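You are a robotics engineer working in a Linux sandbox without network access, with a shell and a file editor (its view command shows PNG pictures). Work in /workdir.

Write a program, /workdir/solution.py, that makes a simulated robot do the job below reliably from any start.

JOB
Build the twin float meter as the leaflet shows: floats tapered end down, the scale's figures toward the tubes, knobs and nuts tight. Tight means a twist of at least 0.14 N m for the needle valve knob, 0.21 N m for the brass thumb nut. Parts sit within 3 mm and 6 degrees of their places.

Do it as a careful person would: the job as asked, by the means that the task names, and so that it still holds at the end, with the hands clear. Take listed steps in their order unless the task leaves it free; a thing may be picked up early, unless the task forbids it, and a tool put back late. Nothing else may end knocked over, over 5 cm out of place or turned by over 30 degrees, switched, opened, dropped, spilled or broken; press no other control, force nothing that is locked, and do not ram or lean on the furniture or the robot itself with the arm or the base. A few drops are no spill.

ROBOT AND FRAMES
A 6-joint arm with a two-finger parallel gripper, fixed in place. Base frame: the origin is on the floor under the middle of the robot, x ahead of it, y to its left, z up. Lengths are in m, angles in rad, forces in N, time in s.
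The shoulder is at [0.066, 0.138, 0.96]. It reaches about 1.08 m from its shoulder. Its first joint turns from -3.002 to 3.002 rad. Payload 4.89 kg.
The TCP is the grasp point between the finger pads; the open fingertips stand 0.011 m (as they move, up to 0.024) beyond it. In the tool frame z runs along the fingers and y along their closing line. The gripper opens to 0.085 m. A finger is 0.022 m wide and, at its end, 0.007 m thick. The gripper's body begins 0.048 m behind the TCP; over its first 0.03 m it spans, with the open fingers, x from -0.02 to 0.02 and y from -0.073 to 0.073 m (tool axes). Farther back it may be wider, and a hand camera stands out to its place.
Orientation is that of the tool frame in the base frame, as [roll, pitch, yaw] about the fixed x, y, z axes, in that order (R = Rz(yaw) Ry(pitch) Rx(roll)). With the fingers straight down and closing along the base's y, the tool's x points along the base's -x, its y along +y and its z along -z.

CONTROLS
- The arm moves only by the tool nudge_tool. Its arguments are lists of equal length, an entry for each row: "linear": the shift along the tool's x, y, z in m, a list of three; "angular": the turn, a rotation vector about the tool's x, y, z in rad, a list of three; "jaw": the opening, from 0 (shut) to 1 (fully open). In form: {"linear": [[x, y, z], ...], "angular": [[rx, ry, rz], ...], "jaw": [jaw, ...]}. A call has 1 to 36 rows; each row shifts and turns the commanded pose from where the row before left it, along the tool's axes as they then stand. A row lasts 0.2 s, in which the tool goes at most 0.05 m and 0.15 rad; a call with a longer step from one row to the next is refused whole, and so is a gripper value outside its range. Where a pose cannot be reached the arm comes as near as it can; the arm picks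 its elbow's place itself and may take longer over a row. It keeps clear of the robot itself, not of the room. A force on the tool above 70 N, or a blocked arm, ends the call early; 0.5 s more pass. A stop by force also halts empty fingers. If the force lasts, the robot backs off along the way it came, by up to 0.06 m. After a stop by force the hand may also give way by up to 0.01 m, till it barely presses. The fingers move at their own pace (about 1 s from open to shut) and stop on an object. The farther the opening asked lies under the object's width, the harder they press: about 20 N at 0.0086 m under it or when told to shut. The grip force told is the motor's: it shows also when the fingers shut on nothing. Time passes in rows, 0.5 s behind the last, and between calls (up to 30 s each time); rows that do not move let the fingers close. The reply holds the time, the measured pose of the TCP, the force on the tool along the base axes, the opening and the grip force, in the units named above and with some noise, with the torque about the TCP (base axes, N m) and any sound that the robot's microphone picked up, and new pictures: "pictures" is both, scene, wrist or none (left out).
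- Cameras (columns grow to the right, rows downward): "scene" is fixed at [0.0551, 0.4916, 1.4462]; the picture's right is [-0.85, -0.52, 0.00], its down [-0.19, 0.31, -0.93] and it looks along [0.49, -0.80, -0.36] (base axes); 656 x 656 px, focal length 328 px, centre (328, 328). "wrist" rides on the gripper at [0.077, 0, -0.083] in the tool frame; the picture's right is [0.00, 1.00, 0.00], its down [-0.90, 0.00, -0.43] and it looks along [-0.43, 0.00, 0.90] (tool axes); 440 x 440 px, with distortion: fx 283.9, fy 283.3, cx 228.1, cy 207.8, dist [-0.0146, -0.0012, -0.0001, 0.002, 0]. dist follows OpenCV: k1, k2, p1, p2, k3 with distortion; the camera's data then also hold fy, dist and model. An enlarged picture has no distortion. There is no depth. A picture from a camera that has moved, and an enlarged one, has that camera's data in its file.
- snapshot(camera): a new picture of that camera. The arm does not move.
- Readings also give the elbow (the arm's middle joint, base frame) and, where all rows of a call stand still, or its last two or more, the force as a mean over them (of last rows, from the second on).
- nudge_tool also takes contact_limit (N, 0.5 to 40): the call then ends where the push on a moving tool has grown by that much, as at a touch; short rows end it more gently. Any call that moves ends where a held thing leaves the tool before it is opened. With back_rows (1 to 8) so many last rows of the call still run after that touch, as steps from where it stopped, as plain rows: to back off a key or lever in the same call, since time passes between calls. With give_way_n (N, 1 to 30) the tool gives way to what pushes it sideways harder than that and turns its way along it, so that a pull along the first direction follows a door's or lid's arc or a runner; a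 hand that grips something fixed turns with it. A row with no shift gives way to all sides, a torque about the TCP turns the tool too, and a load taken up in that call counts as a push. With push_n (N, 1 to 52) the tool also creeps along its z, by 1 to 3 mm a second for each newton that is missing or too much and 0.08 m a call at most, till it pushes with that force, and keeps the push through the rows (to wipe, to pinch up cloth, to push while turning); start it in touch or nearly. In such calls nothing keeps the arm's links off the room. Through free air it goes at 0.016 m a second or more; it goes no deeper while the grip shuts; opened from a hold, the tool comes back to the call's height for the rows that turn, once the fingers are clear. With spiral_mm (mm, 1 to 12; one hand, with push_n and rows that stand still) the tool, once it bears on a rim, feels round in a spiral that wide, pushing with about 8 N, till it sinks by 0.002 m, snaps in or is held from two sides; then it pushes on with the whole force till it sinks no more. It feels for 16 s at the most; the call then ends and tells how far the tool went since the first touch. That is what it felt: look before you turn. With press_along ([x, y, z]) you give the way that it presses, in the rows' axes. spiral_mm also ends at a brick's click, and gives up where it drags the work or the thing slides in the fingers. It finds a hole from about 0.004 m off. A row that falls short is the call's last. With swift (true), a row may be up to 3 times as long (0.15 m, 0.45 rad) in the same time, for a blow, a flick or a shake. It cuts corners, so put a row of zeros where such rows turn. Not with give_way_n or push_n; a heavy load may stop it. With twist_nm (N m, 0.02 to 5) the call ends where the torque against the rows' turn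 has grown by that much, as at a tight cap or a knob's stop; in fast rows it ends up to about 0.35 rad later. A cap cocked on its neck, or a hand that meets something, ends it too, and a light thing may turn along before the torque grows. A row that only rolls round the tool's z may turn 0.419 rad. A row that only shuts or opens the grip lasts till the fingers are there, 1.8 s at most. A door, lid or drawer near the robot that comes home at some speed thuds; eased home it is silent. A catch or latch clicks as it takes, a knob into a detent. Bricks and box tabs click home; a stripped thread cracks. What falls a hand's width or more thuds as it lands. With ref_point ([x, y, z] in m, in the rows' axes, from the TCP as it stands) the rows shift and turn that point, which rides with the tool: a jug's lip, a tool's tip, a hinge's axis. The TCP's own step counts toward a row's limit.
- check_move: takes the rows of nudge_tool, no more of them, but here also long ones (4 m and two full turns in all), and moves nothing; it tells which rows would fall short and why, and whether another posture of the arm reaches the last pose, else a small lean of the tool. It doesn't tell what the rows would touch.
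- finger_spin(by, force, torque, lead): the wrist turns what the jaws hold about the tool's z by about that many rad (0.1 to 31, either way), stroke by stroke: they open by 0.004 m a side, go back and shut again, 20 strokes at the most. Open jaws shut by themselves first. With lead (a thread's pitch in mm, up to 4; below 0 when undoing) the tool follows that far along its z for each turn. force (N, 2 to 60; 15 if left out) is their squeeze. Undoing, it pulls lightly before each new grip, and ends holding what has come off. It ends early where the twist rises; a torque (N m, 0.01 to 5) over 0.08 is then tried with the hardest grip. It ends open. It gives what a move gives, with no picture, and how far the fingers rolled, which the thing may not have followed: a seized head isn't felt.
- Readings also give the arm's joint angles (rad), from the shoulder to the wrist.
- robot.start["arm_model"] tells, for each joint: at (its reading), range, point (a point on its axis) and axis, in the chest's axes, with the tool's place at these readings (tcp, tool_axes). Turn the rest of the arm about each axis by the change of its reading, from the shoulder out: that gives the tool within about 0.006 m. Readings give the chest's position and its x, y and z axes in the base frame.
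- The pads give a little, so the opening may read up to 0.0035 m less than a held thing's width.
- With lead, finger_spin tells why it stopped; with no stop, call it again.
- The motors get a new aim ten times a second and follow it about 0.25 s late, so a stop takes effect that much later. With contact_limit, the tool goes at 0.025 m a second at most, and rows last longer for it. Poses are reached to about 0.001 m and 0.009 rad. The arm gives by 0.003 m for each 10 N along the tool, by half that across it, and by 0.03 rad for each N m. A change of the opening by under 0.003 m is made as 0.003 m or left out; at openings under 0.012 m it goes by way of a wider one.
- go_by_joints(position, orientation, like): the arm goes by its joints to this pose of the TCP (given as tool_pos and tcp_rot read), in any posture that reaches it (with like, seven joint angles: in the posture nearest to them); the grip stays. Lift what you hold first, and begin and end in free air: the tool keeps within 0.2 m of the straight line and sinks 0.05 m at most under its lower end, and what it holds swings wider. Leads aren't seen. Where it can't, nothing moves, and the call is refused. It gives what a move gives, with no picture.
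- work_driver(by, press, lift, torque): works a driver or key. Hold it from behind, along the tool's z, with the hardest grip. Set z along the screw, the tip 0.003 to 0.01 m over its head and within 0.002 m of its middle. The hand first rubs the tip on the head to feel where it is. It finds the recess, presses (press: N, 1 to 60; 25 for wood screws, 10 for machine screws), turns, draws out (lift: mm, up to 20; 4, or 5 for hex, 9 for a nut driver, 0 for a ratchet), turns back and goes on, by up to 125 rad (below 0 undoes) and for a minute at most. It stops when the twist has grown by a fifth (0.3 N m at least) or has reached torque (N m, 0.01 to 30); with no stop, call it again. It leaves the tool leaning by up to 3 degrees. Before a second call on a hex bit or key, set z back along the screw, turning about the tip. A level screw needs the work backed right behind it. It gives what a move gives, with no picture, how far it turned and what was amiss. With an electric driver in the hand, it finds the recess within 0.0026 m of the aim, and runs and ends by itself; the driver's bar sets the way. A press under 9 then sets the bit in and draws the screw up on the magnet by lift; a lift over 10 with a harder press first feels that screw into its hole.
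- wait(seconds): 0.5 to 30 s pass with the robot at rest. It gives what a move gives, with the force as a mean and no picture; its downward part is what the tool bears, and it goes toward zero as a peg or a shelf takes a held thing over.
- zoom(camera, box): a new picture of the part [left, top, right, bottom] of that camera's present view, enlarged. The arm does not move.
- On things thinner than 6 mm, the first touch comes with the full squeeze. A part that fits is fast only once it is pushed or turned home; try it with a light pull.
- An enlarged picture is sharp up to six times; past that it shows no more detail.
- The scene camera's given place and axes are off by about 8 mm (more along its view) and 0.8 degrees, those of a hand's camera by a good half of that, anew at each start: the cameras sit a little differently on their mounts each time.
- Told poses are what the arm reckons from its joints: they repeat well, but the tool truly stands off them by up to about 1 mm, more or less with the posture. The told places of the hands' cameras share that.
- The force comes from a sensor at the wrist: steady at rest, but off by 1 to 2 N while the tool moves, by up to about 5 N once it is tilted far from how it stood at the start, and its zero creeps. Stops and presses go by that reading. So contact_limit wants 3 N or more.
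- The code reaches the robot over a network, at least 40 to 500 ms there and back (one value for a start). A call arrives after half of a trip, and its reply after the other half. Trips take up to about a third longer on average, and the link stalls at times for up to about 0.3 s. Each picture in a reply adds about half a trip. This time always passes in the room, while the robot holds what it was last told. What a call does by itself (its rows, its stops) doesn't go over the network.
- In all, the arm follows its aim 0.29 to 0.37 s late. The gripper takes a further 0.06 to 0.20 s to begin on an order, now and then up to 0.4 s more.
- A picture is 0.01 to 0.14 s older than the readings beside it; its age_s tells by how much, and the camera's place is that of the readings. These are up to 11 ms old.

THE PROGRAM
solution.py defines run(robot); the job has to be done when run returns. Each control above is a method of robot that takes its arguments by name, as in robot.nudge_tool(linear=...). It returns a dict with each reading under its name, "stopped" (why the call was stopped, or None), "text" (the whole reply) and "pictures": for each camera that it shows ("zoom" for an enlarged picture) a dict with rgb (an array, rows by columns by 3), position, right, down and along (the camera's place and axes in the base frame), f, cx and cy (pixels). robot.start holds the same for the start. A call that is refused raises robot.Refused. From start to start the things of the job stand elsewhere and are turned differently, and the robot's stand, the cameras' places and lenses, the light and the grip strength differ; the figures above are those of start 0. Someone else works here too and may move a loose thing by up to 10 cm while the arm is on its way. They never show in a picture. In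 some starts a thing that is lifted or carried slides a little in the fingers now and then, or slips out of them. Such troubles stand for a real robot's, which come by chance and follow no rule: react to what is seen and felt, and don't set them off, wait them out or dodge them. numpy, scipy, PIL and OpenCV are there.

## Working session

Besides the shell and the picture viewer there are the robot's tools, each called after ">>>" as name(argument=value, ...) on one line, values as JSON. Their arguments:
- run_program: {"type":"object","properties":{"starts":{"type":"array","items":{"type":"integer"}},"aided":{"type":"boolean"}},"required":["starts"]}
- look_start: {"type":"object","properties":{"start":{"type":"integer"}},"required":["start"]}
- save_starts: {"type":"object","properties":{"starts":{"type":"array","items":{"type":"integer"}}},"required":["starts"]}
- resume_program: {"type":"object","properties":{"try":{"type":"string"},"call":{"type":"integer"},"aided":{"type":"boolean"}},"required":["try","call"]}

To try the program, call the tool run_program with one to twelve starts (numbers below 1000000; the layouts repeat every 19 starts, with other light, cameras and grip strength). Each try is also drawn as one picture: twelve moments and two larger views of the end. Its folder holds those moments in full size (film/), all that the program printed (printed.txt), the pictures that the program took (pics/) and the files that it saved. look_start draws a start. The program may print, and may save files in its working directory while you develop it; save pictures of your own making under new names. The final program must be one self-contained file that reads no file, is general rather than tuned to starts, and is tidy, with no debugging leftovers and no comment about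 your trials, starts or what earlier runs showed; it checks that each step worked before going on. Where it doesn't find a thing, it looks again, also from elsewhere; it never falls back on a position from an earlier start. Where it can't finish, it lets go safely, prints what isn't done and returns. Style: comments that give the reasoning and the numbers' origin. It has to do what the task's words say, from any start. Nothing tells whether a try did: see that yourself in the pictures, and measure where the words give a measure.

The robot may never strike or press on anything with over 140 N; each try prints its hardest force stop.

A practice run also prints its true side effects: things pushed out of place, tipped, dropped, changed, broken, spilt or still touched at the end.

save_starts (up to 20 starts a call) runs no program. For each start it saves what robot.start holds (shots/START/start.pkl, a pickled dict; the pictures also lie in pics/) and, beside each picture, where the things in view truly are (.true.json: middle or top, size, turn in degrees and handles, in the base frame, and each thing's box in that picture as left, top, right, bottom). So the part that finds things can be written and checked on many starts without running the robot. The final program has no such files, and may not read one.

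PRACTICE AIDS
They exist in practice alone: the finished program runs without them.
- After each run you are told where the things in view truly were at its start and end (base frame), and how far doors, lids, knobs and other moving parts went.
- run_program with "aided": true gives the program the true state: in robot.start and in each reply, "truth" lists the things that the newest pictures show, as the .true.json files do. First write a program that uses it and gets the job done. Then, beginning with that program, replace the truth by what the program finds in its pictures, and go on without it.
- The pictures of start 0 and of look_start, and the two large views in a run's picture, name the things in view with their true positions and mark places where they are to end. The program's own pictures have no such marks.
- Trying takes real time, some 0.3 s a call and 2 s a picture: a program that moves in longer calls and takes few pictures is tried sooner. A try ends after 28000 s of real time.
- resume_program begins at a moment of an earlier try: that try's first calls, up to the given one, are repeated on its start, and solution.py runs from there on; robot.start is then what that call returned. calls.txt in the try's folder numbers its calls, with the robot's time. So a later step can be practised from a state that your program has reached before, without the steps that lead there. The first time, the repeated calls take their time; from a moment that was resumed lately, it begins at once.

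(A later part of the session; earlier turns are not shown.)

```bash
cd /workdir; ls dev; wc -l dev/p*.py dev/x_*.py; cat dev/build.py
```

```text
base0.py
build.py
collect.py
data.py
ev.py
fitbase.py
fitparts.py
lib.py
mont.py
old
p10_geom.py
p20_models.py
p30_vision.py
p40_arm.py
p50_world.py
p60_grips.py
p65_recognise.py
p70_eyes.py
p75_fixtures.py
p80_finder.py
p85_hands.py
p88_screwing.py
p90_job.py
summ.py
t1.py
t10.py
t11.py
t12.py
t13.py
t14.py
t15.py
t16.py
t17.py
t18.py
t19.py
t2.py
t3.py
t4.py
t5.py
t6.py
t7.py
t8.py
t9.py
u1.py
u2.py
u3.py
v1.py
v2.py
v3.py
v4.py
v5.py
v6.py
v7.py
x1.py
x2.py
x_common.py
x_dbg.py
x_short.py
   263 dev/p10_geom.py
   215 dev/p20_models.py
   249 dev/p30_vision.py
   168 dev/p40_arm.py
   174 dev/p50_world.py
   140 dev/p60_grips.py
   223 dev/p65_recognise.py
    51 dev/p70_eyes.py
    95 dev/p75_fixtures.py
   229 dev/p80_finder.py
   222 dev/p85_hands.py
   118 dev/p88_screwing.py
    92 dev/p90_job.py
    87 dev/x_common.py
    59 dev/x_dbg.py
     4 dev/x_short.py
  2389 total
# build.py final | build.py [extras]
import sys,glob,re
src=''.join(open(p).read() for p in sorted(glob.glob('/workdir/dev/p[0-9][0-9]_*.py')))
if sys.argv[1:]==['final']:
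    src=''.join(l for l in src.splitlines(True) if not l.rstrip().endswith('#D')).replace('  #FULL','')
else: src+=''.join('\n\n'+open(e).read() for e in ['/workdir/dev/x_dbg.py']+sys.argv[1:])
open('/workdir/solution.py','w').write(src)
compile(src,'solution.py','exec');print(len(src.splitlines()),'lines')
```

```bash
cd /workdir; cat dev/p10_geom.py dev/p20_models.py
```

```text
import contextlib
import functools
import itertools

import cv2
import numpy as np
from scipy.optimize import least_squares
from scipy.spatial.transform import Rotation

MM = 0.001
EX, EY, EZ = np.eye(3)


# ------------------------------------------------------------------ geometry

def unit(v):
    v = np.asarray(v, float)
    return v / np.maximum(np.linalg.norm(v, axis=-1, keepdims=True), 1e-12)


def turn(vector):
    """The rotation matrix of a rotation vector."""
    return cv2.Rodrigues(np.asarray(vector, float))[0]


def turn_vector(R):
    return Rotation.from_matrix(R).as_rotvec()


def swing(a, b):
    """The rotation vector of the shortest turn that takes direction a to b."""
    axis = np.cross(a, b)
    if np.linalg.norm(axis) < 1e-9:
        axis = np.cross(a, EX if abs(a[0]) < 0.9 else EY)
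    return unit(axis) * angle(a, b)


def angle(a, b):
    return float(np.arctan2(np.linalg.norm(np.cross(a, b)), np.dot(a, b)))


def heading(azimuth):
    return np.array([np.cos(azimuth), np.sin(azimuth), 0.0])


def wrap(a):
    return (a + np.pi) % (2 * np.pi) - np.pi


class Pose:
    """A rigid placement: pose(points) takes points from its own frame to the outer one."""

    def __init__(self, p=(0, 0, 0), R=None):
        self.p = np.array(p, float)
        self.R = np.eye(3) if R is None else np.array(R, float)

    def __call__(self, points):
        return np.asarray(points, float) @ self.R.T + self.p

    def __matmul__(self, other):
        return Pose(self(other.p), self.R @ other.R)

    def local(self, points):
        return (np.asarray(points, float) - self.p) @ self.R

    def inverse(self):
        return Pose(-self.p @ self.R, self.R.T)

    def shifted(self, by):
        return Pose(self.p + by, self.R)

    def turned(self, vector, about):
        R = turn(vector)
        return Pose(about + R @ (self.p - about), R @ self.R)

    @property
    def axis(self):
        return self.R[:, 2]

    @property
    def yaw(self):
        return float(np.arctan2(self.R[1, 0], self.R[0, 0]))


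def level_pose(p, yaw=0.0):
    return Pose(p, turn(yaw * EZ))


# -------------------------------------------------------------------- shapes
# A shape tells the signed distance of points to its surface (for clearances and for what hides
# what) and its contour as seen from an eye (for fitting it to pictures). Sizes are given in mm.

STEP_EDGE, DARK_LINE = 0, 1


class Contour:
    """Points on visible edges, with the edges' directions and their kind."""

    def __init__(self, points, tangents, kinds=STEP_EDGE):
        self.points = np.asarray(points, float).reshape(-1, 3)
        self.tangents = np.broadcast_to(tangents, self.points.shape)
        self.kinds = np.broadcast_to(kinds, len(self.points))

    def __getitem__(self, keep):
        return Contour(self.points[keep], self.tangents[keep], self.kinds[keep])

    def placed(self, pose):
        return Contour(pose(self.points), self.tangents @ pose.R.T, self.kinds)

    @staticmethod
    def join(pieces):
        return Contour(*(np.concatenate([getattr(c, name) for c in pieces])
                         for name in ("points", "tangents", "kinds")))


def segment(a, b, count):
    a, b = np.array(a, float), np.array(b, float)
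    return Contour((a + np.outer((np.arange(count) + 0.5) / count, b - a)) * MM, unit(b - a))


def circle(x, y, z, radius, count=36, kind=STEP_EDGE):
    t = (np.arange(count) + 0.5) * 2 * np.pi / count
    c, s, o = np.cos(t), np.sin(t), np.zeros(count)
    return Contour((np.c_[c, s, o] * radius + [x, y, z]) * MM, np.c_[-s, c, o], kind)


def rectangle(x, y, z, half_x, half_y, counts, corner=2.0):
    """A level rectangle's sides, without its rounded corners."""
    sides = []
    for s in (-1, 1):
        sides.append(segment((x - half_x + corner, y + s * half_y, z),
                             (x + half_x - corner, y + s * half_y, z), counts[0]))
        sides.append(segment((x + s * half_x, y - half_y + corner, z),
                             (x + s * half_x, y + half_y - corner, z), counts[1]))
    return Contour.join(sides)


def flanks(eye, x, y, low, high, count):
    """The two outline edges of an upright cone frustum; low and high are (radius, height)."""
    towards = np.arctan2(eye[1] / MM - y, eye[0] / MM - x)
    reach = max(np.hypot(eye[0] / MM - x, eye[1] / MM - y), 1e-6)
    slope = (high[0] - low[0]) / (high[1] - low[1])
    spread = np.arccos(np.clip((low[0] + slope * (eye[2] / MM - low[1])) / reach, -1, 1))
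    return Contour.join([segment(heading(a) * low[0] + [x, y, low[1]],
                                 heading(a) * high[0] + [x, y, high[1]], count)
                         for a in (towards - spread, towards + spread)])


class Box:
    def __init__(self, xs, ys, zs):
        self.low, self.high = np.array([xs, ys, zs], float).T * MM

    def distance(self, points):
        out = np.maximum(self.low - points, points - self.high)
        return np.linalg.norm(np.maximum(out, 0), axis=-1) + np.minimum(out.max(-1), 0)


class Tent:
    """A roof on the ground: its ridge runs along x, `front` behind the edge at y = 0."""

    def __init__(self, half, front, back, height):
        self.low, self.high = np.array([[-half, 0, 0], [half, back, height]]) * MM
        self.corners = np.array([(s * half, y, z) for s in (-1, 1) for y, z in ((0, 0), (front, height), (back, 0))]) * MM
        self.normals = unit([(1, 0, 0), (-1, 0, 0), (0, -height, front), (0, height, back - front)])
        self.offsets = (self.corners @ self.normals.T).max(0)

    def distance(self, points):
        return (points @ self.normals.T - self.offsets).max(-1)


def box_corners(solid):
    """The corners of the box round a solid or a shape."""
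    return np.array(list(itertools.product(*zip(solid.low, solid.high))))


class Post:
    """An upright solid cylinder."""

    def __init__(self, x, y, radius, zs):
        self.middle, self.radius = np.array([x, y]) * MM, radius * MM
        self.low = np.array([x - radius, y - radius, zs[0]]) * MM
        self.high = np.array([x + radius, y + radius, zs[1]]) * MM

    def distance(self, points):
        side = np.hypot(points[..., 0] - self.middle[0], points[..., 1] - self.middle[1]) - self.radius
        end = np.maximum(self.low[2] - points[..., 2], points[..., 2] - self.high[2])
        return np.hypot(np.maximum(side, 0), np.maximum(end, 0)) + np.minimum(np.maximum(side, end), 0)


def blocked(points, eye, solid, pose=None, skin=0.15 * MM):
    """Which of the points are hidden from the eye by the solid, which stands at the pose."""
    if pose is not None:
        points, eye = pose.local(points), pose.local(eye)
    ray = eye - points
    length = np.linalg.norm(ray, axis=1)
    ray = ray / length[:, None]
    with np.errstate(divide="ignore", invalid="ignore"):
        a, b = (solid.low - MM - points) / ray, (solid.high + MM - points) / ray
    enter = np.maximum(np.nanmax(np.minimum(a, b), 1), 0.4 * MM)
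    leave = np.minimum(np.nanmin(np.maximum(a, b), 1), length)
    hidden = np.zeros(len(points), bool)
    near = np.flatnonzero(enter < leave)
    if len(near):
        # The steps are closest where the ray sets out, since a point's own body hides it there.
        t = enter[near, None] + (leave - enter)[near, None] * np.linspace(0, 1, 22) ** 1.5
        hidden[near] = (solid.distance(points[near, None] + t[..., None] * ray[near, None]) < -skin).any(1)
    return hidden


class Shape:
    """A thing made of simple solids, with the edges by which it is recognised."""

    def __init__(self, solids, edges, posts=(), clear=False):
        self.solids, self.fixed_edges, self.posts = solids, edges, posts
        self.opaque = [] if clear else solids
        self.low = np.min([s.low for s in solids], 0)
        self.high = np.max([s.high for s in solids], 0)
        self.middle = (self.low + self.high) / 2
        self.size = float(np.linalg.norm(self.high - self.low))

    def all_edges(self, eye):
        return Contour.join(self.fixed_edges + [flanks(eye, *post) for post in self.posts])

    def contour(self, eye):
        edges = self.all_edges(eye)
        hidden = np.zeros(len(edges.points), bool)
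        for solid in self.opaque:
            hidden |= blocked(edges.points, eye, solid)
        return edges[~hidden]


class Lathe:
    """A solid of revolution about z; its profile lists (radius, height) round the material."""
    CELL, MARGIN = 0.1, 3.0

    def __init__(self, profile):
        profile = np.array(profile, float)
        radius, height = profile.max(0)
        self.low = np.array([-radius, -radius, 0]) * MM
        self.high = np.array([radius, radius, height]) * MM
        # The distances are tabled over a section through the whole body, then halved at the axis.
        columns, rows = int((radius + self.MARGIN) / self.CELL), int((height + 2 * self.MARGIN) / self.CELL)
        section = np.zeros((rows, 2 * columns + 1), np.uint8)
        for side in (-1, 1):
            outline = np.c_[columns + side * profile[:, 0] / self.CELL, (profile[:, 1] + self.MARGIN) / self.CELL]
            cv2.fillPoly(section, [np.round(outline).astype(np.int32)], 1)
        outside, inside = (cv2.distanceTransform(m, cv2.DIST_L2, 5) for m in (1 - section, section))
        self.table = ((outside - np.maximum(inside - 1, 0)) * self.CELL * MM)[:, columns:]

    def distance(self, points):
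        r = np.hypot(points[..., 0], points[..., 1]) / (self.CELL * MM)
        z = (points[..., 2] / MM + self.MARGIN) / self.CELL
        column, row = np.minimum(r, self.table.shape[1] - 1), np.clip(z, 0, self.table.shape[0] - 1)
        beyond = np.hypot(r - column, z - row) * self.CELL * MM
        return self.table[np.rint(row).astype(int), np.rint(column).astype(int)] + beyond


def turned_shape(profile, marks=()):
    """A turned part. Its profile starts on the axis and runs out, up and back in."""
    edges = [circle(0, 0, z, r, int(14 + 2 * r)) for r, z in profile if r > 0]
    posts = [(0, 0, low, high, int(np.clip((high[1] - low[1]) / 1.5, 1, 16)))
             for low, high in zip(profile, profile[1:]) if high[1] - low[1] > 1.4]
    return Shape([Lathe(profile)], edges + list(marks), posts)


# ------------------------------------------------------- the things of the job
# All sizes are in mm, measured by fitting these models to enlarged pictures. Each thing's frame
# has its origin under its middle and z up, as it stands in the finished meter.

BENCH_HEIGHT = 0.74

BLOCK_TOP, PORT_TOP, ROD_TOP = 40, 49, 184
TUBE_LINE, ROD_X, SOCKET_X, PORT_X, PORT_Y = 8, 54, 22, 34, -45
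FRONT_SLOT, BACK_SLOT = -18, 34

# The base's x runs to the right and its y to the back, as seen from the knobs' side.
BASE = Shape(
    [Box((-90, 90), (-68, 68), (0, 14)), Box((-66, 66), (-60, 44), (0, BLOCK_TOP)),
     Box((-88, 88), (-18, -2), (14, 36))]
    + [Post(s * ROD_X, TUBE_LINE, 4, (BLOCK_TOP, ROD_TOP)) for s in (-1, 1)]
    + [Post(s * PORT_X, PORT_Y, 8, (BLOCK_TOP, PORT_TOP)) for s in (-1, 1)],
    [rectangle(0, -8, BLOCK_TOP + 0.2, 66, 52, (24, 20), 4),
     circle(-SOCKET_X, TUBE_LINE, BLOCK_TOP + 0.2, 17, 32), circle(SOCKET_X, TUBE_LINE, BLOCK_TOP + 0.2, 14, 28)]
    + [rectangle(0, y, BLOCK_TOP + 0.2, 40.3, 2.3, (16, 2), 1) for y in (FRONT_SLOT, BACK_SLOT)]
    + [circle(s * PORT_X, PORT_Y, PORT_TOP + 0.3, r, n) for s in (-1, 1) for r, n in ((7.9, 20), (4.3, 14))]
    + [circle(s * ROD_X, TUBE_LINE, ROD_TOP, 3, 10) for s in (-1, 1)],
    [(s * ROD_X, TUBE_LINE, (4, BLOCK_TOP + 3), (4, 160), 10) for s in (-1, 1)])


def bush_shape(r):
    return turned_shape([(0, 0), (r - 1.2, 0), (r, 1.2), (r, 18), (r - 1.9, 18), (r - 3.1, 16.8), (r - 3.1, 8), (0, 8)],
                        [circle(0, 0, 8, 1.4, 8)])


def stop_shape(r):
    return turned_shape([(0, 0), (r - 6.3, 0), (r - 4.8, 1.5), (r - 4.8, 8), (r - 1, 8), (r, 9), (r, 19),
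                         (r - 1, 20), (0, 20)])


def float_shape(r, foot):
    return turned_shape([(0, 0), (foot, 0), (r, 6), (r, 19), (r, 22.5), (r - 0.4, 23), (0, 23)])


KNOB_SHAPE = turned_shape([(0, 0), (1, 0), (3, 3.6), (3, 8.5), (5.8, 8.5), (5.8, 16.5), (12, 16.5), (13, 17.4),
                           (13, 28.7), (11.9, 30), (0, 30)])
NUT_SHAPE = turned_shape([(4.3, 0), (8, 0), (8, 5), (13.2, 5), (14, 5.8), (14, 14), (13.2, 15), (4.3, 15)])


def tube_shape(r):
    """Clear glass: it hides nothing of itself and is known by its five dark rings."""
    rings = [circle(0, 0, z, r, 36, DARK_LINE) for z in (20, 35, 50, 65, 80)]
    return Shape([Lathe([(r - 3, 0), (r, 0), (r, 100), (r - 3, 100)])], rings + [circle(0, 0, z, r, 20) for z in (0, 100)],
                 [(0, 0, (r, 0), (r, 100), 12)], clear=True)


def plate_shape(marks):
    """A plate 80 x 104 with its face toward -y; marks are edges on that face as (x, z, x, z)."""
    half = 1.6  # it is nearly 4 mm thick, but its edges are rounded
    edges = [rectangle(0, 0, z, 40, half, (16, 2), 0.7) for z in (0, 104)]
    edges += [segment((s * 40, y, 1), (s * 40, y, 103), 12) for s in (-1, 1) for y in (-half, half)]
    edges += [segment((a, -half, b), (c, -half, d), int(2 + np.hypot(c - a, d - b) / 5)) for a, b, c, d in marks]
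    return Shape([Box((-40, 40), (-half, half), (0, 104))], edges)


SCALE_SHAPE = plate_shape([(s * 17, 94, s * 38, 94) for s in (-1, 1)]
                          + [(s * 15.7, 95, s * 15.7, 102) for s in (-1, 1)])
GUARD_SHAPE = plate_shape([(-39, 94, 39, 94)])
HEAD_SHAPE = Shape([Box((-66, 66), (-17, 17), (0, 16))],
                   [rectangle(0, 0, z, 66, 17, (24, 8), 5) for z in (0, 16)]
                   + [circle(s * ROD_X, 0, 16, 4.7, 20) for s in (-1, 1)])

TRAY_FLOOR, TRAY_RIM = 4, 12


def tray_shape(holders, edges):
    rims = [Box((-125, 125), sorted((s * 126, s * 130)), (0, TRAY_RIM)) for s in (-1, 1)]
    rims += [Box(sorted((s * 121, s * 125)), (-130, 130), (0, TRAY_RIM)) for s in (-1, 1)]
    return Shape([Box((-125, 125), (-130, 130), (0, TRAY_FLOOR))] + rims + holders,
                 [rectangle(0, 0, TRAY_RIM, 124.3 - w, 129.3 - w, (30, 30), 5) for w in (0, 3)] + edges)


TUBE_HOLDERS = ((-60.5, 84, 16.5), (39.5, 84, 13.5))
KNOB_HOLDERS = ((-88, -87), (-28, -87))
SCALE_HOLDER, GUARD_HOLDER = 103.5, 47.5
TUBE_TRAY = tray_shape([Post(x, y, r, (0, 16)) for x, y, r in TUBE_HOLDERS],
                       [circle(x, y, 16, r - w, 16) for x, y, r in TUBE_HOLDERS for w in (0, 3)])
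FRAME_TRAY = tray_shape([Box((-46, 46), (y - 6, y + 6), (0, 20)) for y in (SCALE_HOLDER, GUARD_HOLDER)]
                        + [Post(x, y, 7, (0, 12)) for x, y in KNOB_HOLDERS],
                        [rectangle(0, y, 20, 46, 6, (10, 2)) for y in (SCALE_HOLDER, GUARD_HOLDER)]
                        + [circle(x, y, 12, r, 10) for x, y in KNOB_HOLDERS for r in (3.5, 7)])


# An A3 sheet that leans back by 27 degrees. It is found within 6 mm, so it is made 8 mm wider.
LEAFLET = Shape([Tent(218, 135, 260, 270)], [])


# -------------------------------------------------------------------- paints

class Paint:
    """A colour, as windows of hue (degrees), saturation and value; each may count less than fully.

    The windows hold about 98 % of a paint's pixels, once the trays are balanced to TRAY_BEIGE.
    """
    SOFTNESS = np.array([3, 0.06, 0.06], np.float32)

    def __init__(self, *windows):
        self.windows = [(np.array(w[:3], np.float32).T, w[3] if len(w) > 3 else 1) for w in windows]

    def likeness(self, hsv):
        return np.max([weight * np.clip(np.minimum(hsv - low, high - hsv) / self.SOFTNESS + 0.5, 0, 1).min(-1)
                       for (low, high), weight in self.windows], 0)


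TRAY_BEIGE = np.array([196, 183, 160])
ANY_HUE = (-70, 310)
RED = Paint(((-15, 14), (0.5, 2), (0.15, 2)))
ORANGE = Paint(((15, 32), (0.7, 2), (0.25, 2)))
YELLOW = Paint(((41, 56), (0.66, 2), (0.25, 2)))
GREEN = Paint(((105, 155), (0.35, 2), (0.04, 2)))
BLUE = Paint(((213, 235), (0.5, 2), (0.15, 2)))
BLACK = Paint((ANY_HUE, (-1, 0.55), (-1, 0.24)), (ANY_HUE, (-1, 0.55), (-1, 0.33), 0.5))
WHITE = Paint((ANY_HUE, (-1, 0.13), (0.5, 2)))
# Bare metal takes on the colours round it.
SILVER = Paint((ANY_HUE, (-1, 0.15), (0.5, 2)), (ANY_HUE, (-1, 0.4), (0.25, 2), 0.45))
# Where brass glints it is nearly white, which speaks for it only a little.
BRASS = Paint(((24, 47), (0.34, 0.72), (0.2, 2)), (ANY_HUE, (-1, 0.5), (0.92, 2), 0.6))
# Glass tints the beige trays and the blue bench toward the hues that lie between the two. Seen
# steeply it hardly does, so their own colours speak only a little against it.
TINT = ((49, 206), (-1, 0.33), (0.28, 2))
GLASS = Paint(TINT, (ANY_HUE, (-1, 2), (-1, 2), 0.33))
# A single pane may show no tint at all, so nothing speaks against it.
PANE = Paint(TINT, (ANY_HUE, (-1, 2), (-1, 2), 0.5))


class Coat:
    """A convex piece of a thing in one paint. With `beyond`, a direction and a distance (mm), it is
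    drawn only for eyes on the far side of that plane: there it covers the coats listed before."""

    def __init__(self, paint, points, beyond=None):
        self.paint, self.points, self.beyond = paint, points, beyond

    def shows(self, eye):
        return self.beyond is None or eye @ self.beyond[0] > self.beyond[1] * MM


def hoops(*profile, at=(0, 0)):
    """Points round an upright axis, at each (radius, height) of a profile."""
    return np.concatenate([circle(*at, z, r, 16).points for r, z in profile])


def block(xs, ys, zs):
    return box_corners(Box(xs, ys, zs))


# What the fixtures have in the paints of the parts.
BASE_COATS = ([Coat(BLACK, block((-92, 92), (-70, 70), (0, 14))), Coat(WHITE, block((-68, 68), (-62, 46), (14, 42)))]
              + [Coat(BRASS, hoops((11, BLOCK_TOP), (11, PORT_TOP), at=(s * PORT_X, PORT_Y))) for s in (-1, 1)]
              + [Coat(BRASS, block(sorted((s * 66, s * 90)), (-21, 1), (14, 38))) for s in (-1, 1)])
LEAFLET_COATS = [Coat(None, LEAFLET.solids[0].corners)]


# --------------------------------------------------------------------- parts

ROUND = np.radians(np.arange(0, 360, 10))
ACROSS, ENDWISE = np.radians([0, 180]), np.radians([90, 270])


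class Kind:
    """A sort of part. The pads may bear on it across `width`, between the heights of `band` (mm),
    with the tool's x at one of the azimuths round the part's axis. The last coat without a
    `beyond` is the one by which it is looked for. `mirrored` parts may go in either end up."""

    def __init__(self, name, shape, coats, width, band, azimuths=ROUND, mirrored=False):
        self.name, self.shape, self.coats, self.mirrored = name, shape, coats, mirrored
        self.azimuths, self.turned, self.plate = azimuths, azimuths is ROUND, azimuths is ENDWISE
        self.width, self.band = width * MM, np.array(band) * MM
        self.paint = [coat.paint for coat in coats if coat.beyond is None][-1]
        self.hull = np.concatenate([coat.points for coat in coats])


def bush_kind(name, r):
    return Kind(name, bush_shape(r), [Coat(GREEN, hoops((r - 1.2, 0), (r, 1.2), (r, 18)))], 2 * r, (1.2, 18))


def tube_kind(name, r):
    return Kind(name, tube_shape(r), [Coat(GLASS, hoops((r, 0), (r, 100)))], 2 * r, (60, 100), mirrored=True)


def float_kind(name, r, foot, paint):
    cap = hoops((r, 19), (r, 23))
    coats = [Coat(SILVER, cap), Coat(paint, hoops((foot, 0), (r, 6), (r, 19))), Coat(SILVER, cap, (EZ, 19))]
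    return Kind(name, float_shape(r, foot), coats, 2 * r, (6, 22.5))


def stop_kind(name, r):
    coats = [Coat(ORANGE, hoops((r - 6.3, 0), (r - 4.8, 1.5), (r - 4.8, 8))), Coat(ORANGE, hoops((r, 8.5), (r, 19.5)))]
    return Kind(name, stop_shape(r), coats, 2 * r, (9, 19))


STEM = hoops((5.8, 8.5), (5.8, 16.5))
KNOB = Kind("needle valve knob", KNOB_SHAPE,
            [Coat(SILVER, hoops((1, 0), (3, 3.6), (3, 8.5))), Coat(BRASS, STEM), Coat(YELLOW, hoops((13, 17), (13, 29.5))),
             Coat(BRASS, STEM, (-EZ, -16.5))], 26, (17.4, 28.7))
WIDE_BUSH, NARROW_BUSH = bush_kind("wide tube bush", 16.5), bush_kind("narrow tube bush", 13.5)
WIDE_TUBE, NARROW_TUBE = tube_kind("wide sight tube", 13), tube_kind("narrow sight tube", 10)
WIDE_FLOAT, NARROW_FLOAT = float_kind("wide float", 9, 6, RED), float_kind("narrow float", 6.25, 4, BLACK)
WIDE_STOP, NARROW_STOP = stop_kind("wide float stop", 14.5), stop_kind("narrow float stop", 11.5)
# The plates are held by their edges: at their slots a finger on a face would meet the stops.
SCALE = Kind("scale plate", SCALE_SHAPE,
             [Coat(WHITE, block((-40, 40), (-2, 2), (0, 104))), Coat(RED, block((-38, -16), (-2, -2), (95, 103)), (-EY, 2)),
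              Coat(BLACK, block((16, 38), (-2, -2), (95, 103)), (-EY, 2))], 80, (60, 104), ENDWISE)
GUARD = Kind("splash guard", GUARD_SHAPE,
             [Coat(PANE, block((-40, 40), (-2, 2), (0, 94))), Coat(BLUE, block((-40, 40), (-2, 2), (94, 104)))],
             80, (60, 104), ENDWISE)
HEAD = Kind("head block", HEAD_SHAPE, [Coat(BLUE, block((-66, 66), (-17, 17), (0, 16)))], 34, (0, 16), ACROSS, True)
NUT = Kind("brass thumb nut", NUT_SHAPE,
           [Coat(BRASS, hoops((8, 0), (8, 5))), Coat(BRASS, hoops((14, 5.4), (14, 14.6))),
            Coat(BLACK, hoops((4.3, 15)), (EZ, 15)), Coat(BLACK, hoops((4.3, 0)), (-EZ, 0))], 28, (5.8, 14))
```

```bash
cd /workdir; cat dev/p85_hands.py
```

```text
# ------------------------------------------------------------------ handling

TOUCH = 4.0  # N: a light touch that is still well above the sensor's noise in motion
HOVER = 10 * MM

# Where to try again (mm) when a part meets the rim. Round holes have about 1.3 mm of play and
# chamfer; a slot has 0.3 mm and no chamfer, but only the way across it matters at first.
ROUND_TRIES = [np.zeros(3)] + [1.8 * MM * heading(np.radians(a)) for a in (0, 180, 60, 240, 120, 300)]
SLOT_TRIES = [y * MM * EY for y in (0, 0.45, -0.45, 0, 0.9, -0.9, 0.2, -0.2, 1.35, -1.35, 0.7, -0.7, 1.8, -1.8, 2.3, -2.3)]


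class Hands:
    """Takes parts up and puts them into seats, by sight and then by feel."""

    def __init__(self, world, finder):
        self.world, self.arm, self.finder, self.eyes = world, world.arm, finder, finder.eyes

    def holds(self, part):
        # The pads give, so the opening reads up to 3.5 mm under the width.
        return -3.5 * MM < self.arm.gap - part.kind.width < 2 * MM

    def stopovers(self, part):
        """Where a part may be put down to be taken anew: upright if possible, else lying, else as it is."""
        kind, spot = part.kind, self.finder.free_spot(part)
        holders = [holder for holder in self.world.holders if kind.plate and kind in holder.kinds
                   and all(other.distance(holder.pose((0, 0, 0.05))) > 3 * MM for other in self.world.standing(part))]
        seats = [Seat([kind], holder.local @ level_pose((0, 0, 0), yaw), holder.carrier, holder.depth / MM)
                 for holder in holders for yaw in (0, np.pi)]
        level = turn(self.finder.bench.yaw * EZ)
        ways = [] if kind.plate else [level]
        if kind.turned:
            ways += [level @ turn(yaw * EZ) @ turn(np.pi / 2 * EX) for yaw in np.radians((90, 270, 0, 180))]
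        if kind.plate:
            face_up = turn(-np.sign(-part.pose.R[2, 1] or 1) * np.pi / 2 * EX)
            ways += [level @ turn(yaw * EZ) @ face_up for yaw in np.radians((90, 270, 0, 180))]
        else:
            ways.append(part.pose.R)
        poses = [rest(self.world, kind, Pose(spot - R @ kind.shape.middle, R)) for R in ways]
        return seats + [Seat([kind], pose) for pose in poses]

    def advance(self, part, seat):
        """Takes a part to its seat or, if no good grip suits both ends, a stage nearer. True if it is in."""
        stopovers = self.stopovers(part)
        useful = list(itertools.takewhile(
            lambda s: np.linalg.norm(s.pose.p - part.pose.p) > 0.03 or angle(s.pose.axis, part.pose.axis) > 0.4, stopovers))
        # A move that costs 6 has a weak grip and passes within a millimetre or two of several things.
        for goal, limit in [(seat, 6)] + [(stopover, np.inf) for stopover in useful] + [(seat, np.inf)]:
            move = plan_move(self.world, part, goal.pose, limit)
            if move.take is not None:
                break
        else:
            raise NoWay("there is no room to take it")
        say("plan", "seat" if goal is seat else stopovers.index(goal), round(move.cost, 2), "grip", mm(move.grip.tool.p), round(np.degrees(angle(move.grip.tool.axis, -EZ))), "slant", round(np.degrees(angle(move.take.pose.axis, -EZ))))  #D
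        self.pick(part, move)
        for goal in [goal] + stopovers:
            with contextlib.suppress(NoWay):
                self.deliver(goal)
                return goal is seat
        raise Trouble("there is no room to put it down")

    def pick(self, part, move):
        world, arm, kind = self.world, self.arm, part.kind
        part.pose = move.start
        world.travel(move.take.pose.shifted(STANDOFF * EZ), move.take.gap)
        view = self.eyes.zoom(part.middle, kind.shape.size + 0.025)
        seen = Finding(Evidence([view], world.standing(part)), [view], kind, part.pose,
                       (0, 0, 1e3, 1e4, 1e4, 1e4 * kind.turned), 4)
        say("hover", show(seen, self.finder.bench), mm(seen.middle - part.middle))  #D
        keep("hover", world, views=[view], part=part.name, pose=part.pose)  #D
        if seen.quality < 0.6 * SURE[kind.paint] or np.linalg.norm(seen.middle - part.middle) > 5 * MM:
            raise Trouble("it isn't where it was seen")
        take, part.pose = seen.pose @ part.pose.inverse() @ move.take.pose, seen.pose
        arm.follow([take.shifted(STANDOFF * EZ)], rest=0)
        if not arm.line(take, 0.005, contact_limit=TOUCH + 1):
            raise Trouble("the fingers met something on the way down")
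        arm.set_gap(0)
        say("shut", mm(arm.gap), arm.reply["grip_force"], arm.force)  #D
        if not self.holds(part):
            shut = arm.gap
            arm.set_gap(max(move.take.gap, shut + 4 * MM))
            raise Trouble(f"the fingers shut to {shut / MM:.0f} mm")
        # The pads have pushed the part to their middle and set it square between them.
        tool = part.pose.inverse() @ arm.pose
        closing = unit(tool.R[:, 1] * [1, 1, 0]) if kind.turned else np.round(tool.R[:, 1])
        tool = tool.turned(swing(tool.R[:, 1], closing), tool.p)
        world.held, world.in_hand = part, tool.shifted(-closing * (closing @ tool.p)).inverse()
        arm.rise(STANDOFF)
        self.look_in_hand()

    def look_in_hand(self):
        """Corrects the held part's pose in the fingers. False if it has slid noticeably."""
        world, part, tool = self.world, self.world.held, self.arm.pose
        if not self.holds(part):
            raise Trouble("it slipped out of the fingers")
        shape, was = part.shape, tool @ world.in_hand
        view = self.eyes.zoom(was(shape.middle), shape.size + 0.012)
        others = [(thing.shape, thing.pose) for thing in world.standing() if thing.distance(was(shape.middle)) < 0.1]
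        # One picture tells little of depth and tilt, so the pose as gripped counts, unless another fits far better.
        fit = Fit([view], shape, was, (2, 2, 1.5, 1, 1, 0.8, 0.6), (1, 0.2, 8, 60, 40, 20), others, axes=tool.R)
        slid = [Fit([view], shape, was.turned(lean * tool.R[:, 1], tool.p), (4, 3, 2, 2, 1.5, 1, 1, 0.8, 0.6),
                    (0, 0.2, 0, 20, 0, 10), others, 6, tool.R) for lean in (0, -0.12, 0.12, -0.3, 0.3)]
        best = max([fit] + slid, key=lambda f: f.support + 0.1 * (f is fit))
        say("inhand", round(fit.support, 2), fit.points, [round(f.support, 2) for f in slid], best is fit, mm(tool.local(best.pose.p) - world.in_hand.p), np.degrees(turn_vector(best.pose.R @ was.R.T) @ tool.R).round(1), "gap", mm(self.arm.gap))  #D
        keep("inhand", world, views=[view], part=part.name, pose=was, fit=best.pose)  #D
        part.pose, world.in_hand = best.pose, tool.inverse() @ best.pose
        return np.linalg.norm(best.pose(part.kind.hull) - was(part.kind.hull), axis=1).max() < 2.5 * MM

    def deliver(self, seat):
        """Brings the held part into a seat, and lets go only once it is in."""
        world, arm, part = self.world, self.arm, self.world.held
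        for _ in range(5):
            keeps_face = np.array([True, False]) if part.kind.plate else True
            stance = best_stance(world, Grip(part.kind, world.in_hand.inverse()), seat.pose, world.obstacles(), keeps_face)
            if stance.pose is None:
                raise NoWay("there is no room for the hand")
            world.travel(stance.pose.shifted((seat.depth + HOVER) * EZ))
            if not self.look_in_hand():
                continue
            if seat.carrier is world.base:
                before = seat.pose
                view = self.eyes.zoom(world.base.pose((0, -0.01, 0.04)), 0.2)
                keep("base", world, views=[view])  #D
                if not self.finder.fit_base(view):
                    self.finder.find_base()
                if np.linalg.norm(seat.pose.p - before.p) > 3 * MM:
                    continue
            home = self.homing(seat.pose)
            if self.slot_in(home, seat) if part.kind.plate and seat.depth else self.feel_in(home, seat.depth, ROUND_TRIES):
                if part.kind in THREADS and seat.carrier is world.base:
                    self.start_thread(seat.pose.p)
                part.pose = arm.pose @ world.in_hand
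                arm.set_gap(stance.gap)
                world.held = None
                arm.rise(STANDOFF)
                return
        raise Trouble("it doesn't go into its place")

    def homing(self, goal):
        """The tool's pose, nearest to its present one, at which the held part is at a goal."""
        now = self.arm.aim @ self.world.in_hand
        if self.world.held.kind.turned:
            R = turn(swing(now.axis, goal.axis)) @ now.R
        else:
            R = max(goal.R, goal.R @ turn(np.pi * EZ), key=lambda R: np.trace(R @ now.R.T))
        return Pose(goal.p, R) @ self.world.in_hand.inverse()

    def lower(self, height):
        """Lowers the held part till it rests, or the TCP is at a height. After each stop the arm
        starts anew from where it is, so it follows a chamfer."""
        arm = self.arm
        for _ in range(5):
            before = arm.pose.p[2]
            free = arm.line(arm.aim.shifted((height - arm.aim.p[2]) * EZ), 0.002, contact_limit=TOUCH)
            say("  lower", free, mm(arm.pose.p[2] - height), arm.force.round(1), arm.torque.round(2), mm(arm.pose.p - arm.aim.p))  #D
            if not self.holds(self.world.held):
                raise Trouble("it slipped out of the fingers")
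            if free or before - arm.pose.p[2] < 0.7 * MM:
                return

    def feel_in(self, home, depth, tries, beyond=3 * MM):
        """Lowers the part at places round the tool's pose `home`, till it sinks below the rim."""
        for offset in tries:
            self.arm.line(home.shifted(offset + (depth + 4 * MM) * EZ), 0.01, rest=1)
            self.lower(home.p[2] - beyond)
            say("feel", mm(offset), "above", mm(self.arm.pose.p[2] - home.p[2]), "off", mm((self.arm.pose @ self.world.in_hand).p - (home @ self.world.in_hand).p))  #D
            if self.arm.pose.p[2] - home.p[2] < max(depth / 2, 3 * MM):
                return True
            self.arm.rise(home.p[2] + depth + 4 * MM - self.arm.aim.p[2])
        return False

    def slot_in(self, home, seat):
        """Feeds a plate in by one corner, draws that to the slot's end, and rights the plate about it.

        So only the way across the slot has to be found; its walls then turn the plate square.
        """
        arm, slot, dip, inset = self.arm, seat.pose, 6 * MM, 3 * MM
        along, lift = slot.R[:, 0], seat.depth - dip
        corner = slot((40 * MM, 0, lift))
        tip = 0.11 * slot.R[:, 1]  # this keeps the other corner 2.8 mm above the rim
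        tipped = home.shifted(lift * EZ).turned(tip, corner).shifted(-inset * along)
        if not self.feel_in(tipped, dip, [slot.R @ offset for offset in SLOT_TRIES], beyond=0):
            return False
        arm.line(arm.aim.shifted(2.5 * inset * along), 0.001, contact_limit=TOUCH - 1)
        corner = (arm.aim @ tipped.inverse())(corner - inset * along)
        say("slot end", bool(arm.stopped), mm(slot.local(corner)), arm.force.round(1))  #D
        start = arm.aim
        arm.follow([start.turned(-t * tip, corner) for t in np.arange(1, 9) / 8], contact_limit=2 * TOUCH)
        say("righted", bool(arm.stopped), arm.force.round(1), arm.torque.round(2), mm(slot.local((arm.pose @ self.world.in_hand).p)))  #D
        self.lower(home.p[2] - 3 * MM)
        say("slot above", mm(arm.pose.p[2] - home.p[2]))  #D
        if arm.pose.p[2] - home.p[2] < seat.depth / 2:
            return True
        arm.rise(seat.depth)
        return False

    def start_thread(self, centre):
        """A first bit of a turn makes the thread catch, so that the part can't topple when it is let go."""
        world, arm = self.world, self.arm
        balls, obstacles = swept_balls(round(world.held.kind.width / MM) + 11, round(arm.gap / MM)), world.obstacles()
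        poses = (arm.aim.turned(-a * EZ, centre) for a in np.arange(0.08, 0.5, 0.08))
        arm.follow(list(itertools.takewhile(lambda pose: world.clearance(pose, balls, obstacles) > 2 * MM, poses)))
        say("start thread", arm.force.round(1), arm.torque.round(2))  #D

    def recover(self, part):
        """After a trouble, leaves the hand empty and clear. Gives the place where the part was last seen."""
        world, arm = self.world, self.arm
        if world.held is part and self.holds(part):
            arm.rise(STANDOFF)
            for stopover in self.stopovers(part):
                if world.held is part and self.holds(part):
                    with contextlib.suppress(Trouble):
                        self.deliver(stopover)
        if world.held is part:
            part.pose = arm.pose @ world.in_hand
            if self.holds(part):
                self.lower(world.bench_height)
                arm.set_gap(arm.gap + 6 * MM)
            world.held = None
        arm.rise(STANDOFF)
        return np.r_[part.middle[:2], min(part.middle[2], world.floor(part.middle) + part.shape.size / 3)]
```

```bash
cd /workdir; cat dev/p88_screwing.py dev/p90_job.py dev/x_dbg.py dev/x_short.py
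```

```text
# ------------------------------------------------------------------ screwing

class Thread:
    """How far (mm) a part goes down from its first touch, at which pitch, and the twist (N m) that is
    tight. `tips` is a height of the fingertips over the bench at which the pads cover it all the way."""

    def __init__(self, travel, pitch, twist, tips):
        self.travel, self.twist, self.tips = travel * MM, twist, tips * MM
        self.turning = 2 * np.pi * travel / pitch


THREADS = {KNOB: Thread(5.9, 0.66, 0.14, 58), NUT: Thread(8, 1.3, 0.21, 171.5)}


class Screwing:
    """Runs a knob or a nut down and tightens it, in strokes as wide as the room beside the rods allows."""
    ROLL = 0.41  # rad a row, just under the arm's limit
    SIDE_STIFFNESS = 5000  # N/m, of the hand across its axis

    def __init__(self, hands, part):
        self.hands, self.world, self.arm, self.part = hands, hands.world, hands.arm, part
        self.thread, self.width = THREADS[part.kind], part.kind.width
        self.gap = self.width + 8 * MM
        self.low, self.high = self.window()
        self.rest_force, self.rest_twist, self.turned = np.zeros(3), 0.0, 0.0

    def stance(self, roll):
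        height = self.world.bench_height + self.thread.tips + fingertip(self.width)
        return self.arm.linkage.rolled(np.r_[self.part.pose.p[:2], height], -EZ, roll)

    def window(self):
        """The widest range of the last joint, up to 2.4 rad, in which the hand keeps 3 mm clear."""
        balls = swept_balls(round(self.gap / MM), round(self.width / MM))
        obstacles, rolls = self.world.obstacles(self.part), np.arange(-2.9, 2.91, 0.04)
        runs = [list(run) for clear, run in itertools.groupby(
            rolls, lambda roll: self.world.clearance(self.stance(roll), balls, obstacles) > 3 * MM) if clear]
        if not runs:
            raise NoWay("there is no room to turn it")
        run = max(runs, key=lambda run: min(run[-1] - run[0], 2.4) - 0.03 * abs(np.mean(run)))
        half = min(run[-1] - run[0], 2.4) / 2
        middle = np.clip(0, run[0] + half, run[-1] - half)
        return middle - half, middle + half

    def rolling(self, by, stride, gap):
        count = int(abs(by) / stride) + 1
        return [(STILL, by / count * EZ, gap)] * count

    def regrip(self, back):
        """Rows that open, go back and shut. They also yield to the side force of the last grip:
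        the base is loose, and about 10 N would drag it."""
        side = (self.arm.force - self.rest_force) * [1, 1, 0]
        centring = (np.linalg.norm(side) > 1.5) * 0.6 * side / self.SIDE_STIFFNESS @ self.arm.aim.R
        return ([(STILL, STILL, self.gap), (centring, STILL, self.gap)] + self.rolling(-back, self.ROLL, self.gap)
                + [(STILL, STILL, self.gap), (STILL, STILL, 0)])

    def twist(self):
        """The twist on the part after a stroke, while the fingers still hold it."""
        say("stroke", round(self.turned / 2 / np.pi, 2), (self.arm.stopped or "")[:70], self.arm.force.round(1), self.arm.torque.round(2), mm(self.arm.gap), self.arm.reply["grip_force"], round(self.arm.linkage.roll(self.arm.pose), 2), mm(self.arm.pose.p - self.part.pose.p), heard(self.arm))  #D
        if not self.hands.holds(self.part):
            self.arm.set_gap(max(self.gap, self.arm.gap + 4 * MM))
            raise Trouble("it isn't between the fingers")
        return self.arm.torque[2] - self.rest_twist

    def run_down(self, turning):
        """Quick strokes, as many to a call as fit, up to a total turning. False if the twist rises first."""
        sweep, most = self.high - self.low, 1
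        while self.turned < turning:
            rows = self.regrip(sweep) + self.rolling(sweep, self.ROLL, 0) + [(STILL, STILL, 0)] * 2
            again = [(STILL, spin, gap) for _, spin, gap in rows]
            count = min(most, int((turning - self.turned) / sweep) + 1)
            if not self.arm.send(rows + again * (count - 1)):
                raise Trouble(f"a stroke was stopped: {self.arm.stopped}")
            self.turned, most = self.turned + count * sweep, self.arm.ROWS // len(rows)
            if self.twist() > self.thread.twist / 2:
                return False
        return True

    def has_caught(self):
        """A light pull tells whether the thread holds."""
        held = self.arm.aim
        self.arm.line(held.shifted(3 * MM * EZ), 0.001, contact_limit=TOUCH - 1)
        caught = self.arm.pose.p[2] - held.p[2] < 2 * MM
        say("pull", caught, bool(self.arm.stopped), mm(self.arm.pose.p - held.p), self.arm.force.round(1))  #D
        self.arm.line(held, 0.002)
        return caught

    def wring(self):
        """A slow stroke that stops at half as much again as the twist asked for. True if it got tight."""
        self.arm.send(self.regrip(self.arm.linkage.roll(self.arm.aim) - self.low))
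        free = self.arm.send(self.rolling(self.high - self.low, 0.08, 0) + [(STILL, STILL, 0)] * 2,
                             twist_nm=1.5 * self.thread.twist)
        self.turned += self.arm.linkage.roll(self.arm.pose) - self.low
        return self.twist() > 1.2 * self.thread.twist or not free

    def run(self):
        world, arm, thread = self.world, self.arm, self.thread
        world.travel(self.stance(self.high).shifted(STANDOFF * EZ), self.gap)
        if not self.hands.finder.fit_base(self.hands.eyes.zoom(world.base.pose((0, -0.01, 0.04)), 0.2)):
            self.hands.finder.find_base()
            world.travel(self.stance(self.high).shifted(STANDOFF * EZ), self.gap)
        say("window", round(self.low, 2), round(self.high, 2))  #D
        arm.follow([self.stance(self.high).shifted(STANDOFF * EZ)], rest=0)
        if not arm.line(self.stance(self.high), 0.005, contact_limit=TOUCH + 1):
            raise Trouble("the fingers met something on the way down")
        self.rest_force, self.rest_twist = arm.force, arm.torque[2]
        if self.run_down(np.pi) and not self.has_caught():
            world.held, world.in_hand = self.part, arm.pose.inverse() @ self.part.pose
            raise Trouble("its thread didn't catch")
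        self.run_down(thread.turning - 1.5 * np.pi)  #FULL
        tight = 0
        while tight < 2 and self.turned < 1.5 * thread.turning:
            tight = tight + 1 if self.wring() else 0
        arm.set_gap(self.gap)
        arm.rise(STANDOFF)
        if tight < 2:
            raise Trouble("it doesn't get tight")


# ------------------------------------------------------------------- the job

class Step:
    """A part's place on the base (mm): the height of its foot when it is let go, how far below the
    rim that is, and how much farther it then drops or is screwed down."""

    def __init__(self, kind, x, y, z, depth, drop=0):
        self.kind, self.release, self.depth = kind, at_mm(x, y, z), depth
        self.end = self.release.shifted(-(THREADS[kind].travel if kind in THREADS else drop * MM) * EZ)


# In the leaflet's order; the wide tube is on the left. The heights were felt out with the parts.
STEPS = ([Step(KNOB, s * PORT_X, PORT_Y, 46.7, 2.6) for s in (-1, 1)]
         + [Step(kind, s * SOCKET_X, TUBE_LINE, *heights)
            for kinds, heights in (((WIDE_BUSH, NARROW_BUSH), (32, 8)), ((WIDE_TUBE, NARROW_TUBE), (40, 10)),
                                   ((WIDE_FLOAT, NARROW_FLOAT), (132, 8, 92)), ((WIDE_STOP, NARROW_STOP), (132, 8)))
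            for s, kind in zip((-1, 1), kinds)]
         + [Step(SCALE, 0, BACK_SLOT, 24, 16), Step(GUARD, 0, FRONT_SLOT, 24, 16), Step(HEAD, 0, TUBE_LINE, 152, 32)]
         + [Step(NUT, s * ROD_X, TUBE_LINE, 175.9, 8) for s in (-1, 1)])


class Job:
    ROUNDS = 12  # moves and new attempts for one part

    def __init__(self, robot):
        self.world = World(robot)
        self.world.parts = [Part(step.kind) for step in STEPS]
        self.finder = Finder(self.world)
        self.hands = Hands(self.world, self.finder)
        self.done = 0

    def mount(self, part, pose):
        part.on_base = pose
        self.world.move_base(self.world.base.pose)

    def check(self, part, step):
        """Whether the part is seen at its end place, from where the hand is."""
        end = self.world.base.pose @ step.end
        view = self.finder.eyes.zoom(end(part.shape.middle), part.shape.size + 0.03)
        finding = self.finder.shows_mounted([view], part, end)
        say("check", show(finding, self.world.base.pose), mm(finding.pose.p - end.p))  #D
        keep("check", self.world, views=[view], part=part.name, pose=end)  #D
        return True

    def fit_part(self, step):
        world, seat = self.world, Seat([step.kind], step.release, self.world.base, step.depth)
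        part = min((p for p in world.parts if p.kind is step.kind and p.on_base is None),
                   key=lambda p: np.inf if p.pose is None else np.linalg.norm(p.middle - seat.pose.p))
        last_seen, complaint = None, "it took too many moves"
        for _ in range(self.ROUNDS):
            if part.pose is None and not self.finder.find(part, last_seen):
                raise Trouble("it wasn't found")
            try:
                if self.hands.advance(part, seat):
                    if step.kind in THREADS:
                        self.mount(part, step.release)
                        Screwing(self.hands, part).run()
                    self.mount(part, step.end)
                    if self.check(part, step):
                        return
                    raise Trouble("it isn't seen in its place")
                last_seen = part.middle
            except Trouble as trouble:
                complaint = str(trouble)
                print(f"{part.name}: {complaint}")
                say("TROUBLE", complaint, heard(world.arm))  #D
                part.on_base = None
                last_seen = self.hands.recover(part)
            part.pose = None
        raise Trouble(complaint)

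    def run(self):
        self.finder.find_fixtures()
        report(self)  #D
        for step in STEPS:
            say("=====", step.kind.name)  #D
            self.fit_part(step)
            self.done += 1


def run(robot):
    robot = Spy(robot)  #D
    job = Job(robot)
    try:
        job.run()
    except (Trouble, robot.Refused) as trouble:
        print(f"Stopped: {trouble}.")
        print("Not done: " + ", ".join(step.kind.name for step in STEPS[job.done:]))
    job.world.arm.rise(0.08)
    finale(job)  #D
import pickle, traceback, time
SPY=[None]
def say(*a):
    with open('log.txt','a') as f: print(f'{SPY[0].clock:6.0f} {SPY[0].n:4d}' if SPY[0] else '',*a,file=f)
def mm(v): return np.round(np.asarray(v)/MM,1).tolist()
def heard(arm): return [l for l in arm.reply['text'].split('\n') if 'heard' in l]
def show(f,bench): return f"{f.kind.name} q{f.quality:.2f} c{f.cover:.2f} s{f.spill:.2f} e{f.support:.2f} n{f.points} at {np.round(bench.local(f.middle)/MM).tolist()} tilt {np.degrees(angle(f.pose.axis,EZ)):.0f}"
def _pk(x): return ('pose',x.p,x.R) if isinstance(x,Pose) else x
def keep(tag,world,views=(),**k):
    d=dict(tag=tag,n=SPY[0].n,tool=_pk(world.arm.pose),gap=world.arm.gap,held=world.held and world.held.name,in_hand=_pk(world.in_hand),
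      things=[(t.name,'tube' if t.shape is TUBE_TRAY else '',_pk(t.pose),getattr(t,'on_base',None) is not None) for t in [world.base]+world.things+world.parts if t.pose is not None],
      views=[(v.number,_pk(v.told),v.f,v.centre,_pk(v.tool),v.gap) for v in views],mount=views and (_pk(views[0].mount.error),views[0].mount.gain),**{a:_pk(b) for a,b in k.items()})
    with open('events.pkl','ab') as f: pickle.dump(d,f)
class Spy:
    def __init__(s,robot):
        s.r=robot;s.start=robot.start;s.Refused=robot.Refused;s.T={};s.upd(robot.start);s.n=0;s.clock=0;SPY[0]=s
    def upd(s,r):
        for t in r.get('truth',[]) or []:
            for k in list(s.T):
                if k[0]==t['name'] and (np.linalg.norm(np.subtract(k[1],t['centre']))<0.02 or not any(w in k[0] for w in('knob','nut'))): del s.T[k]
            s.T[(t['name'],tuple(t['centre']))]=t
        s.last=r.get('truth') or []
    def __getattr__(s,n):
        def call(**k):
            r=getattr(s.r,n)(**k);s.n+=1;s.clock=r.get('clock') or s.clock
            if 'truth' in r: s.upd(r)
            h=[l for l in r['text'].split('\n') if 'heard' in l]
            if h: say('HEARD',h)
            if r.get('stopped') and 'contact_limit' not in k and 'twist_nm' not in k: say('STOPPED',r['stopped'])
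            return r
        return call
_zoom=Eyes.zoom
def zoom(self,target,span):
    v=_zoom(self,target,span);v.number=SPY[0].n;v.tool=self.arm.pose;v.gap=self.arm.gap;return v
Eyes.zoom=zoom
_sort=Finder.sort_out
def sort_out(self,views):
    keep('survey',self.world,views=views,bench=self.bench,outline=self.outline);_sort(self,views)
Finder.sort_out=sort_out
def report(job):
    T=list(SPY[0].T.values())
    for p in [job.world.base]+job.world.things+job.world.parts:
        if p.pose is None: say('MISSING',p.name);continue
        c=[t for t in T if p.name in t['name']]
        if c:
            t=min(c,key=lambda t:np.linalg.norm(t['centre']-p.middle));e=(p.middle-t['centre'])[:2 if not isinstance(p,Part) else 3]
            tl=np.degrees(angle(p.pose.axis,EZ))
            say('found',p.name,mm(e),round(tl),t['tilt'],'WRONG' if np.linalg.norm(e)>0.003 or abs(tl-t['tilt'])>9 else '')
def finale(job):
    w=job.world;say('DONE',job.done,'cpu',round(time.process_time()))
    if w.base.pose is not None and w.held is None:
        try:
            for az in (0.5,-0.5): v=job.finder.eyes.look(w.base.pose([0,0,0.1]),0.25,job.finder.front+az,0.9,0.4);keep('final',w,views=[v])
        except Trouble as e: say(e)
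        for t in SPY[0].last: say('end',t['name'],mm(w.base.pose.local(t['centre'])),t['foot_top_z'],t['tilt'])
_run=run
def run(robot):
    try: _run(robot)
    except Exception: say(traceback.format_exc());print(traceback.format_exc()[-600:])
Screwing.run=lambda self: None
Job.mount0=Job.mount
for _s in STEPS:
    if _s.kind in THREADS: _s.end=_s.release
```

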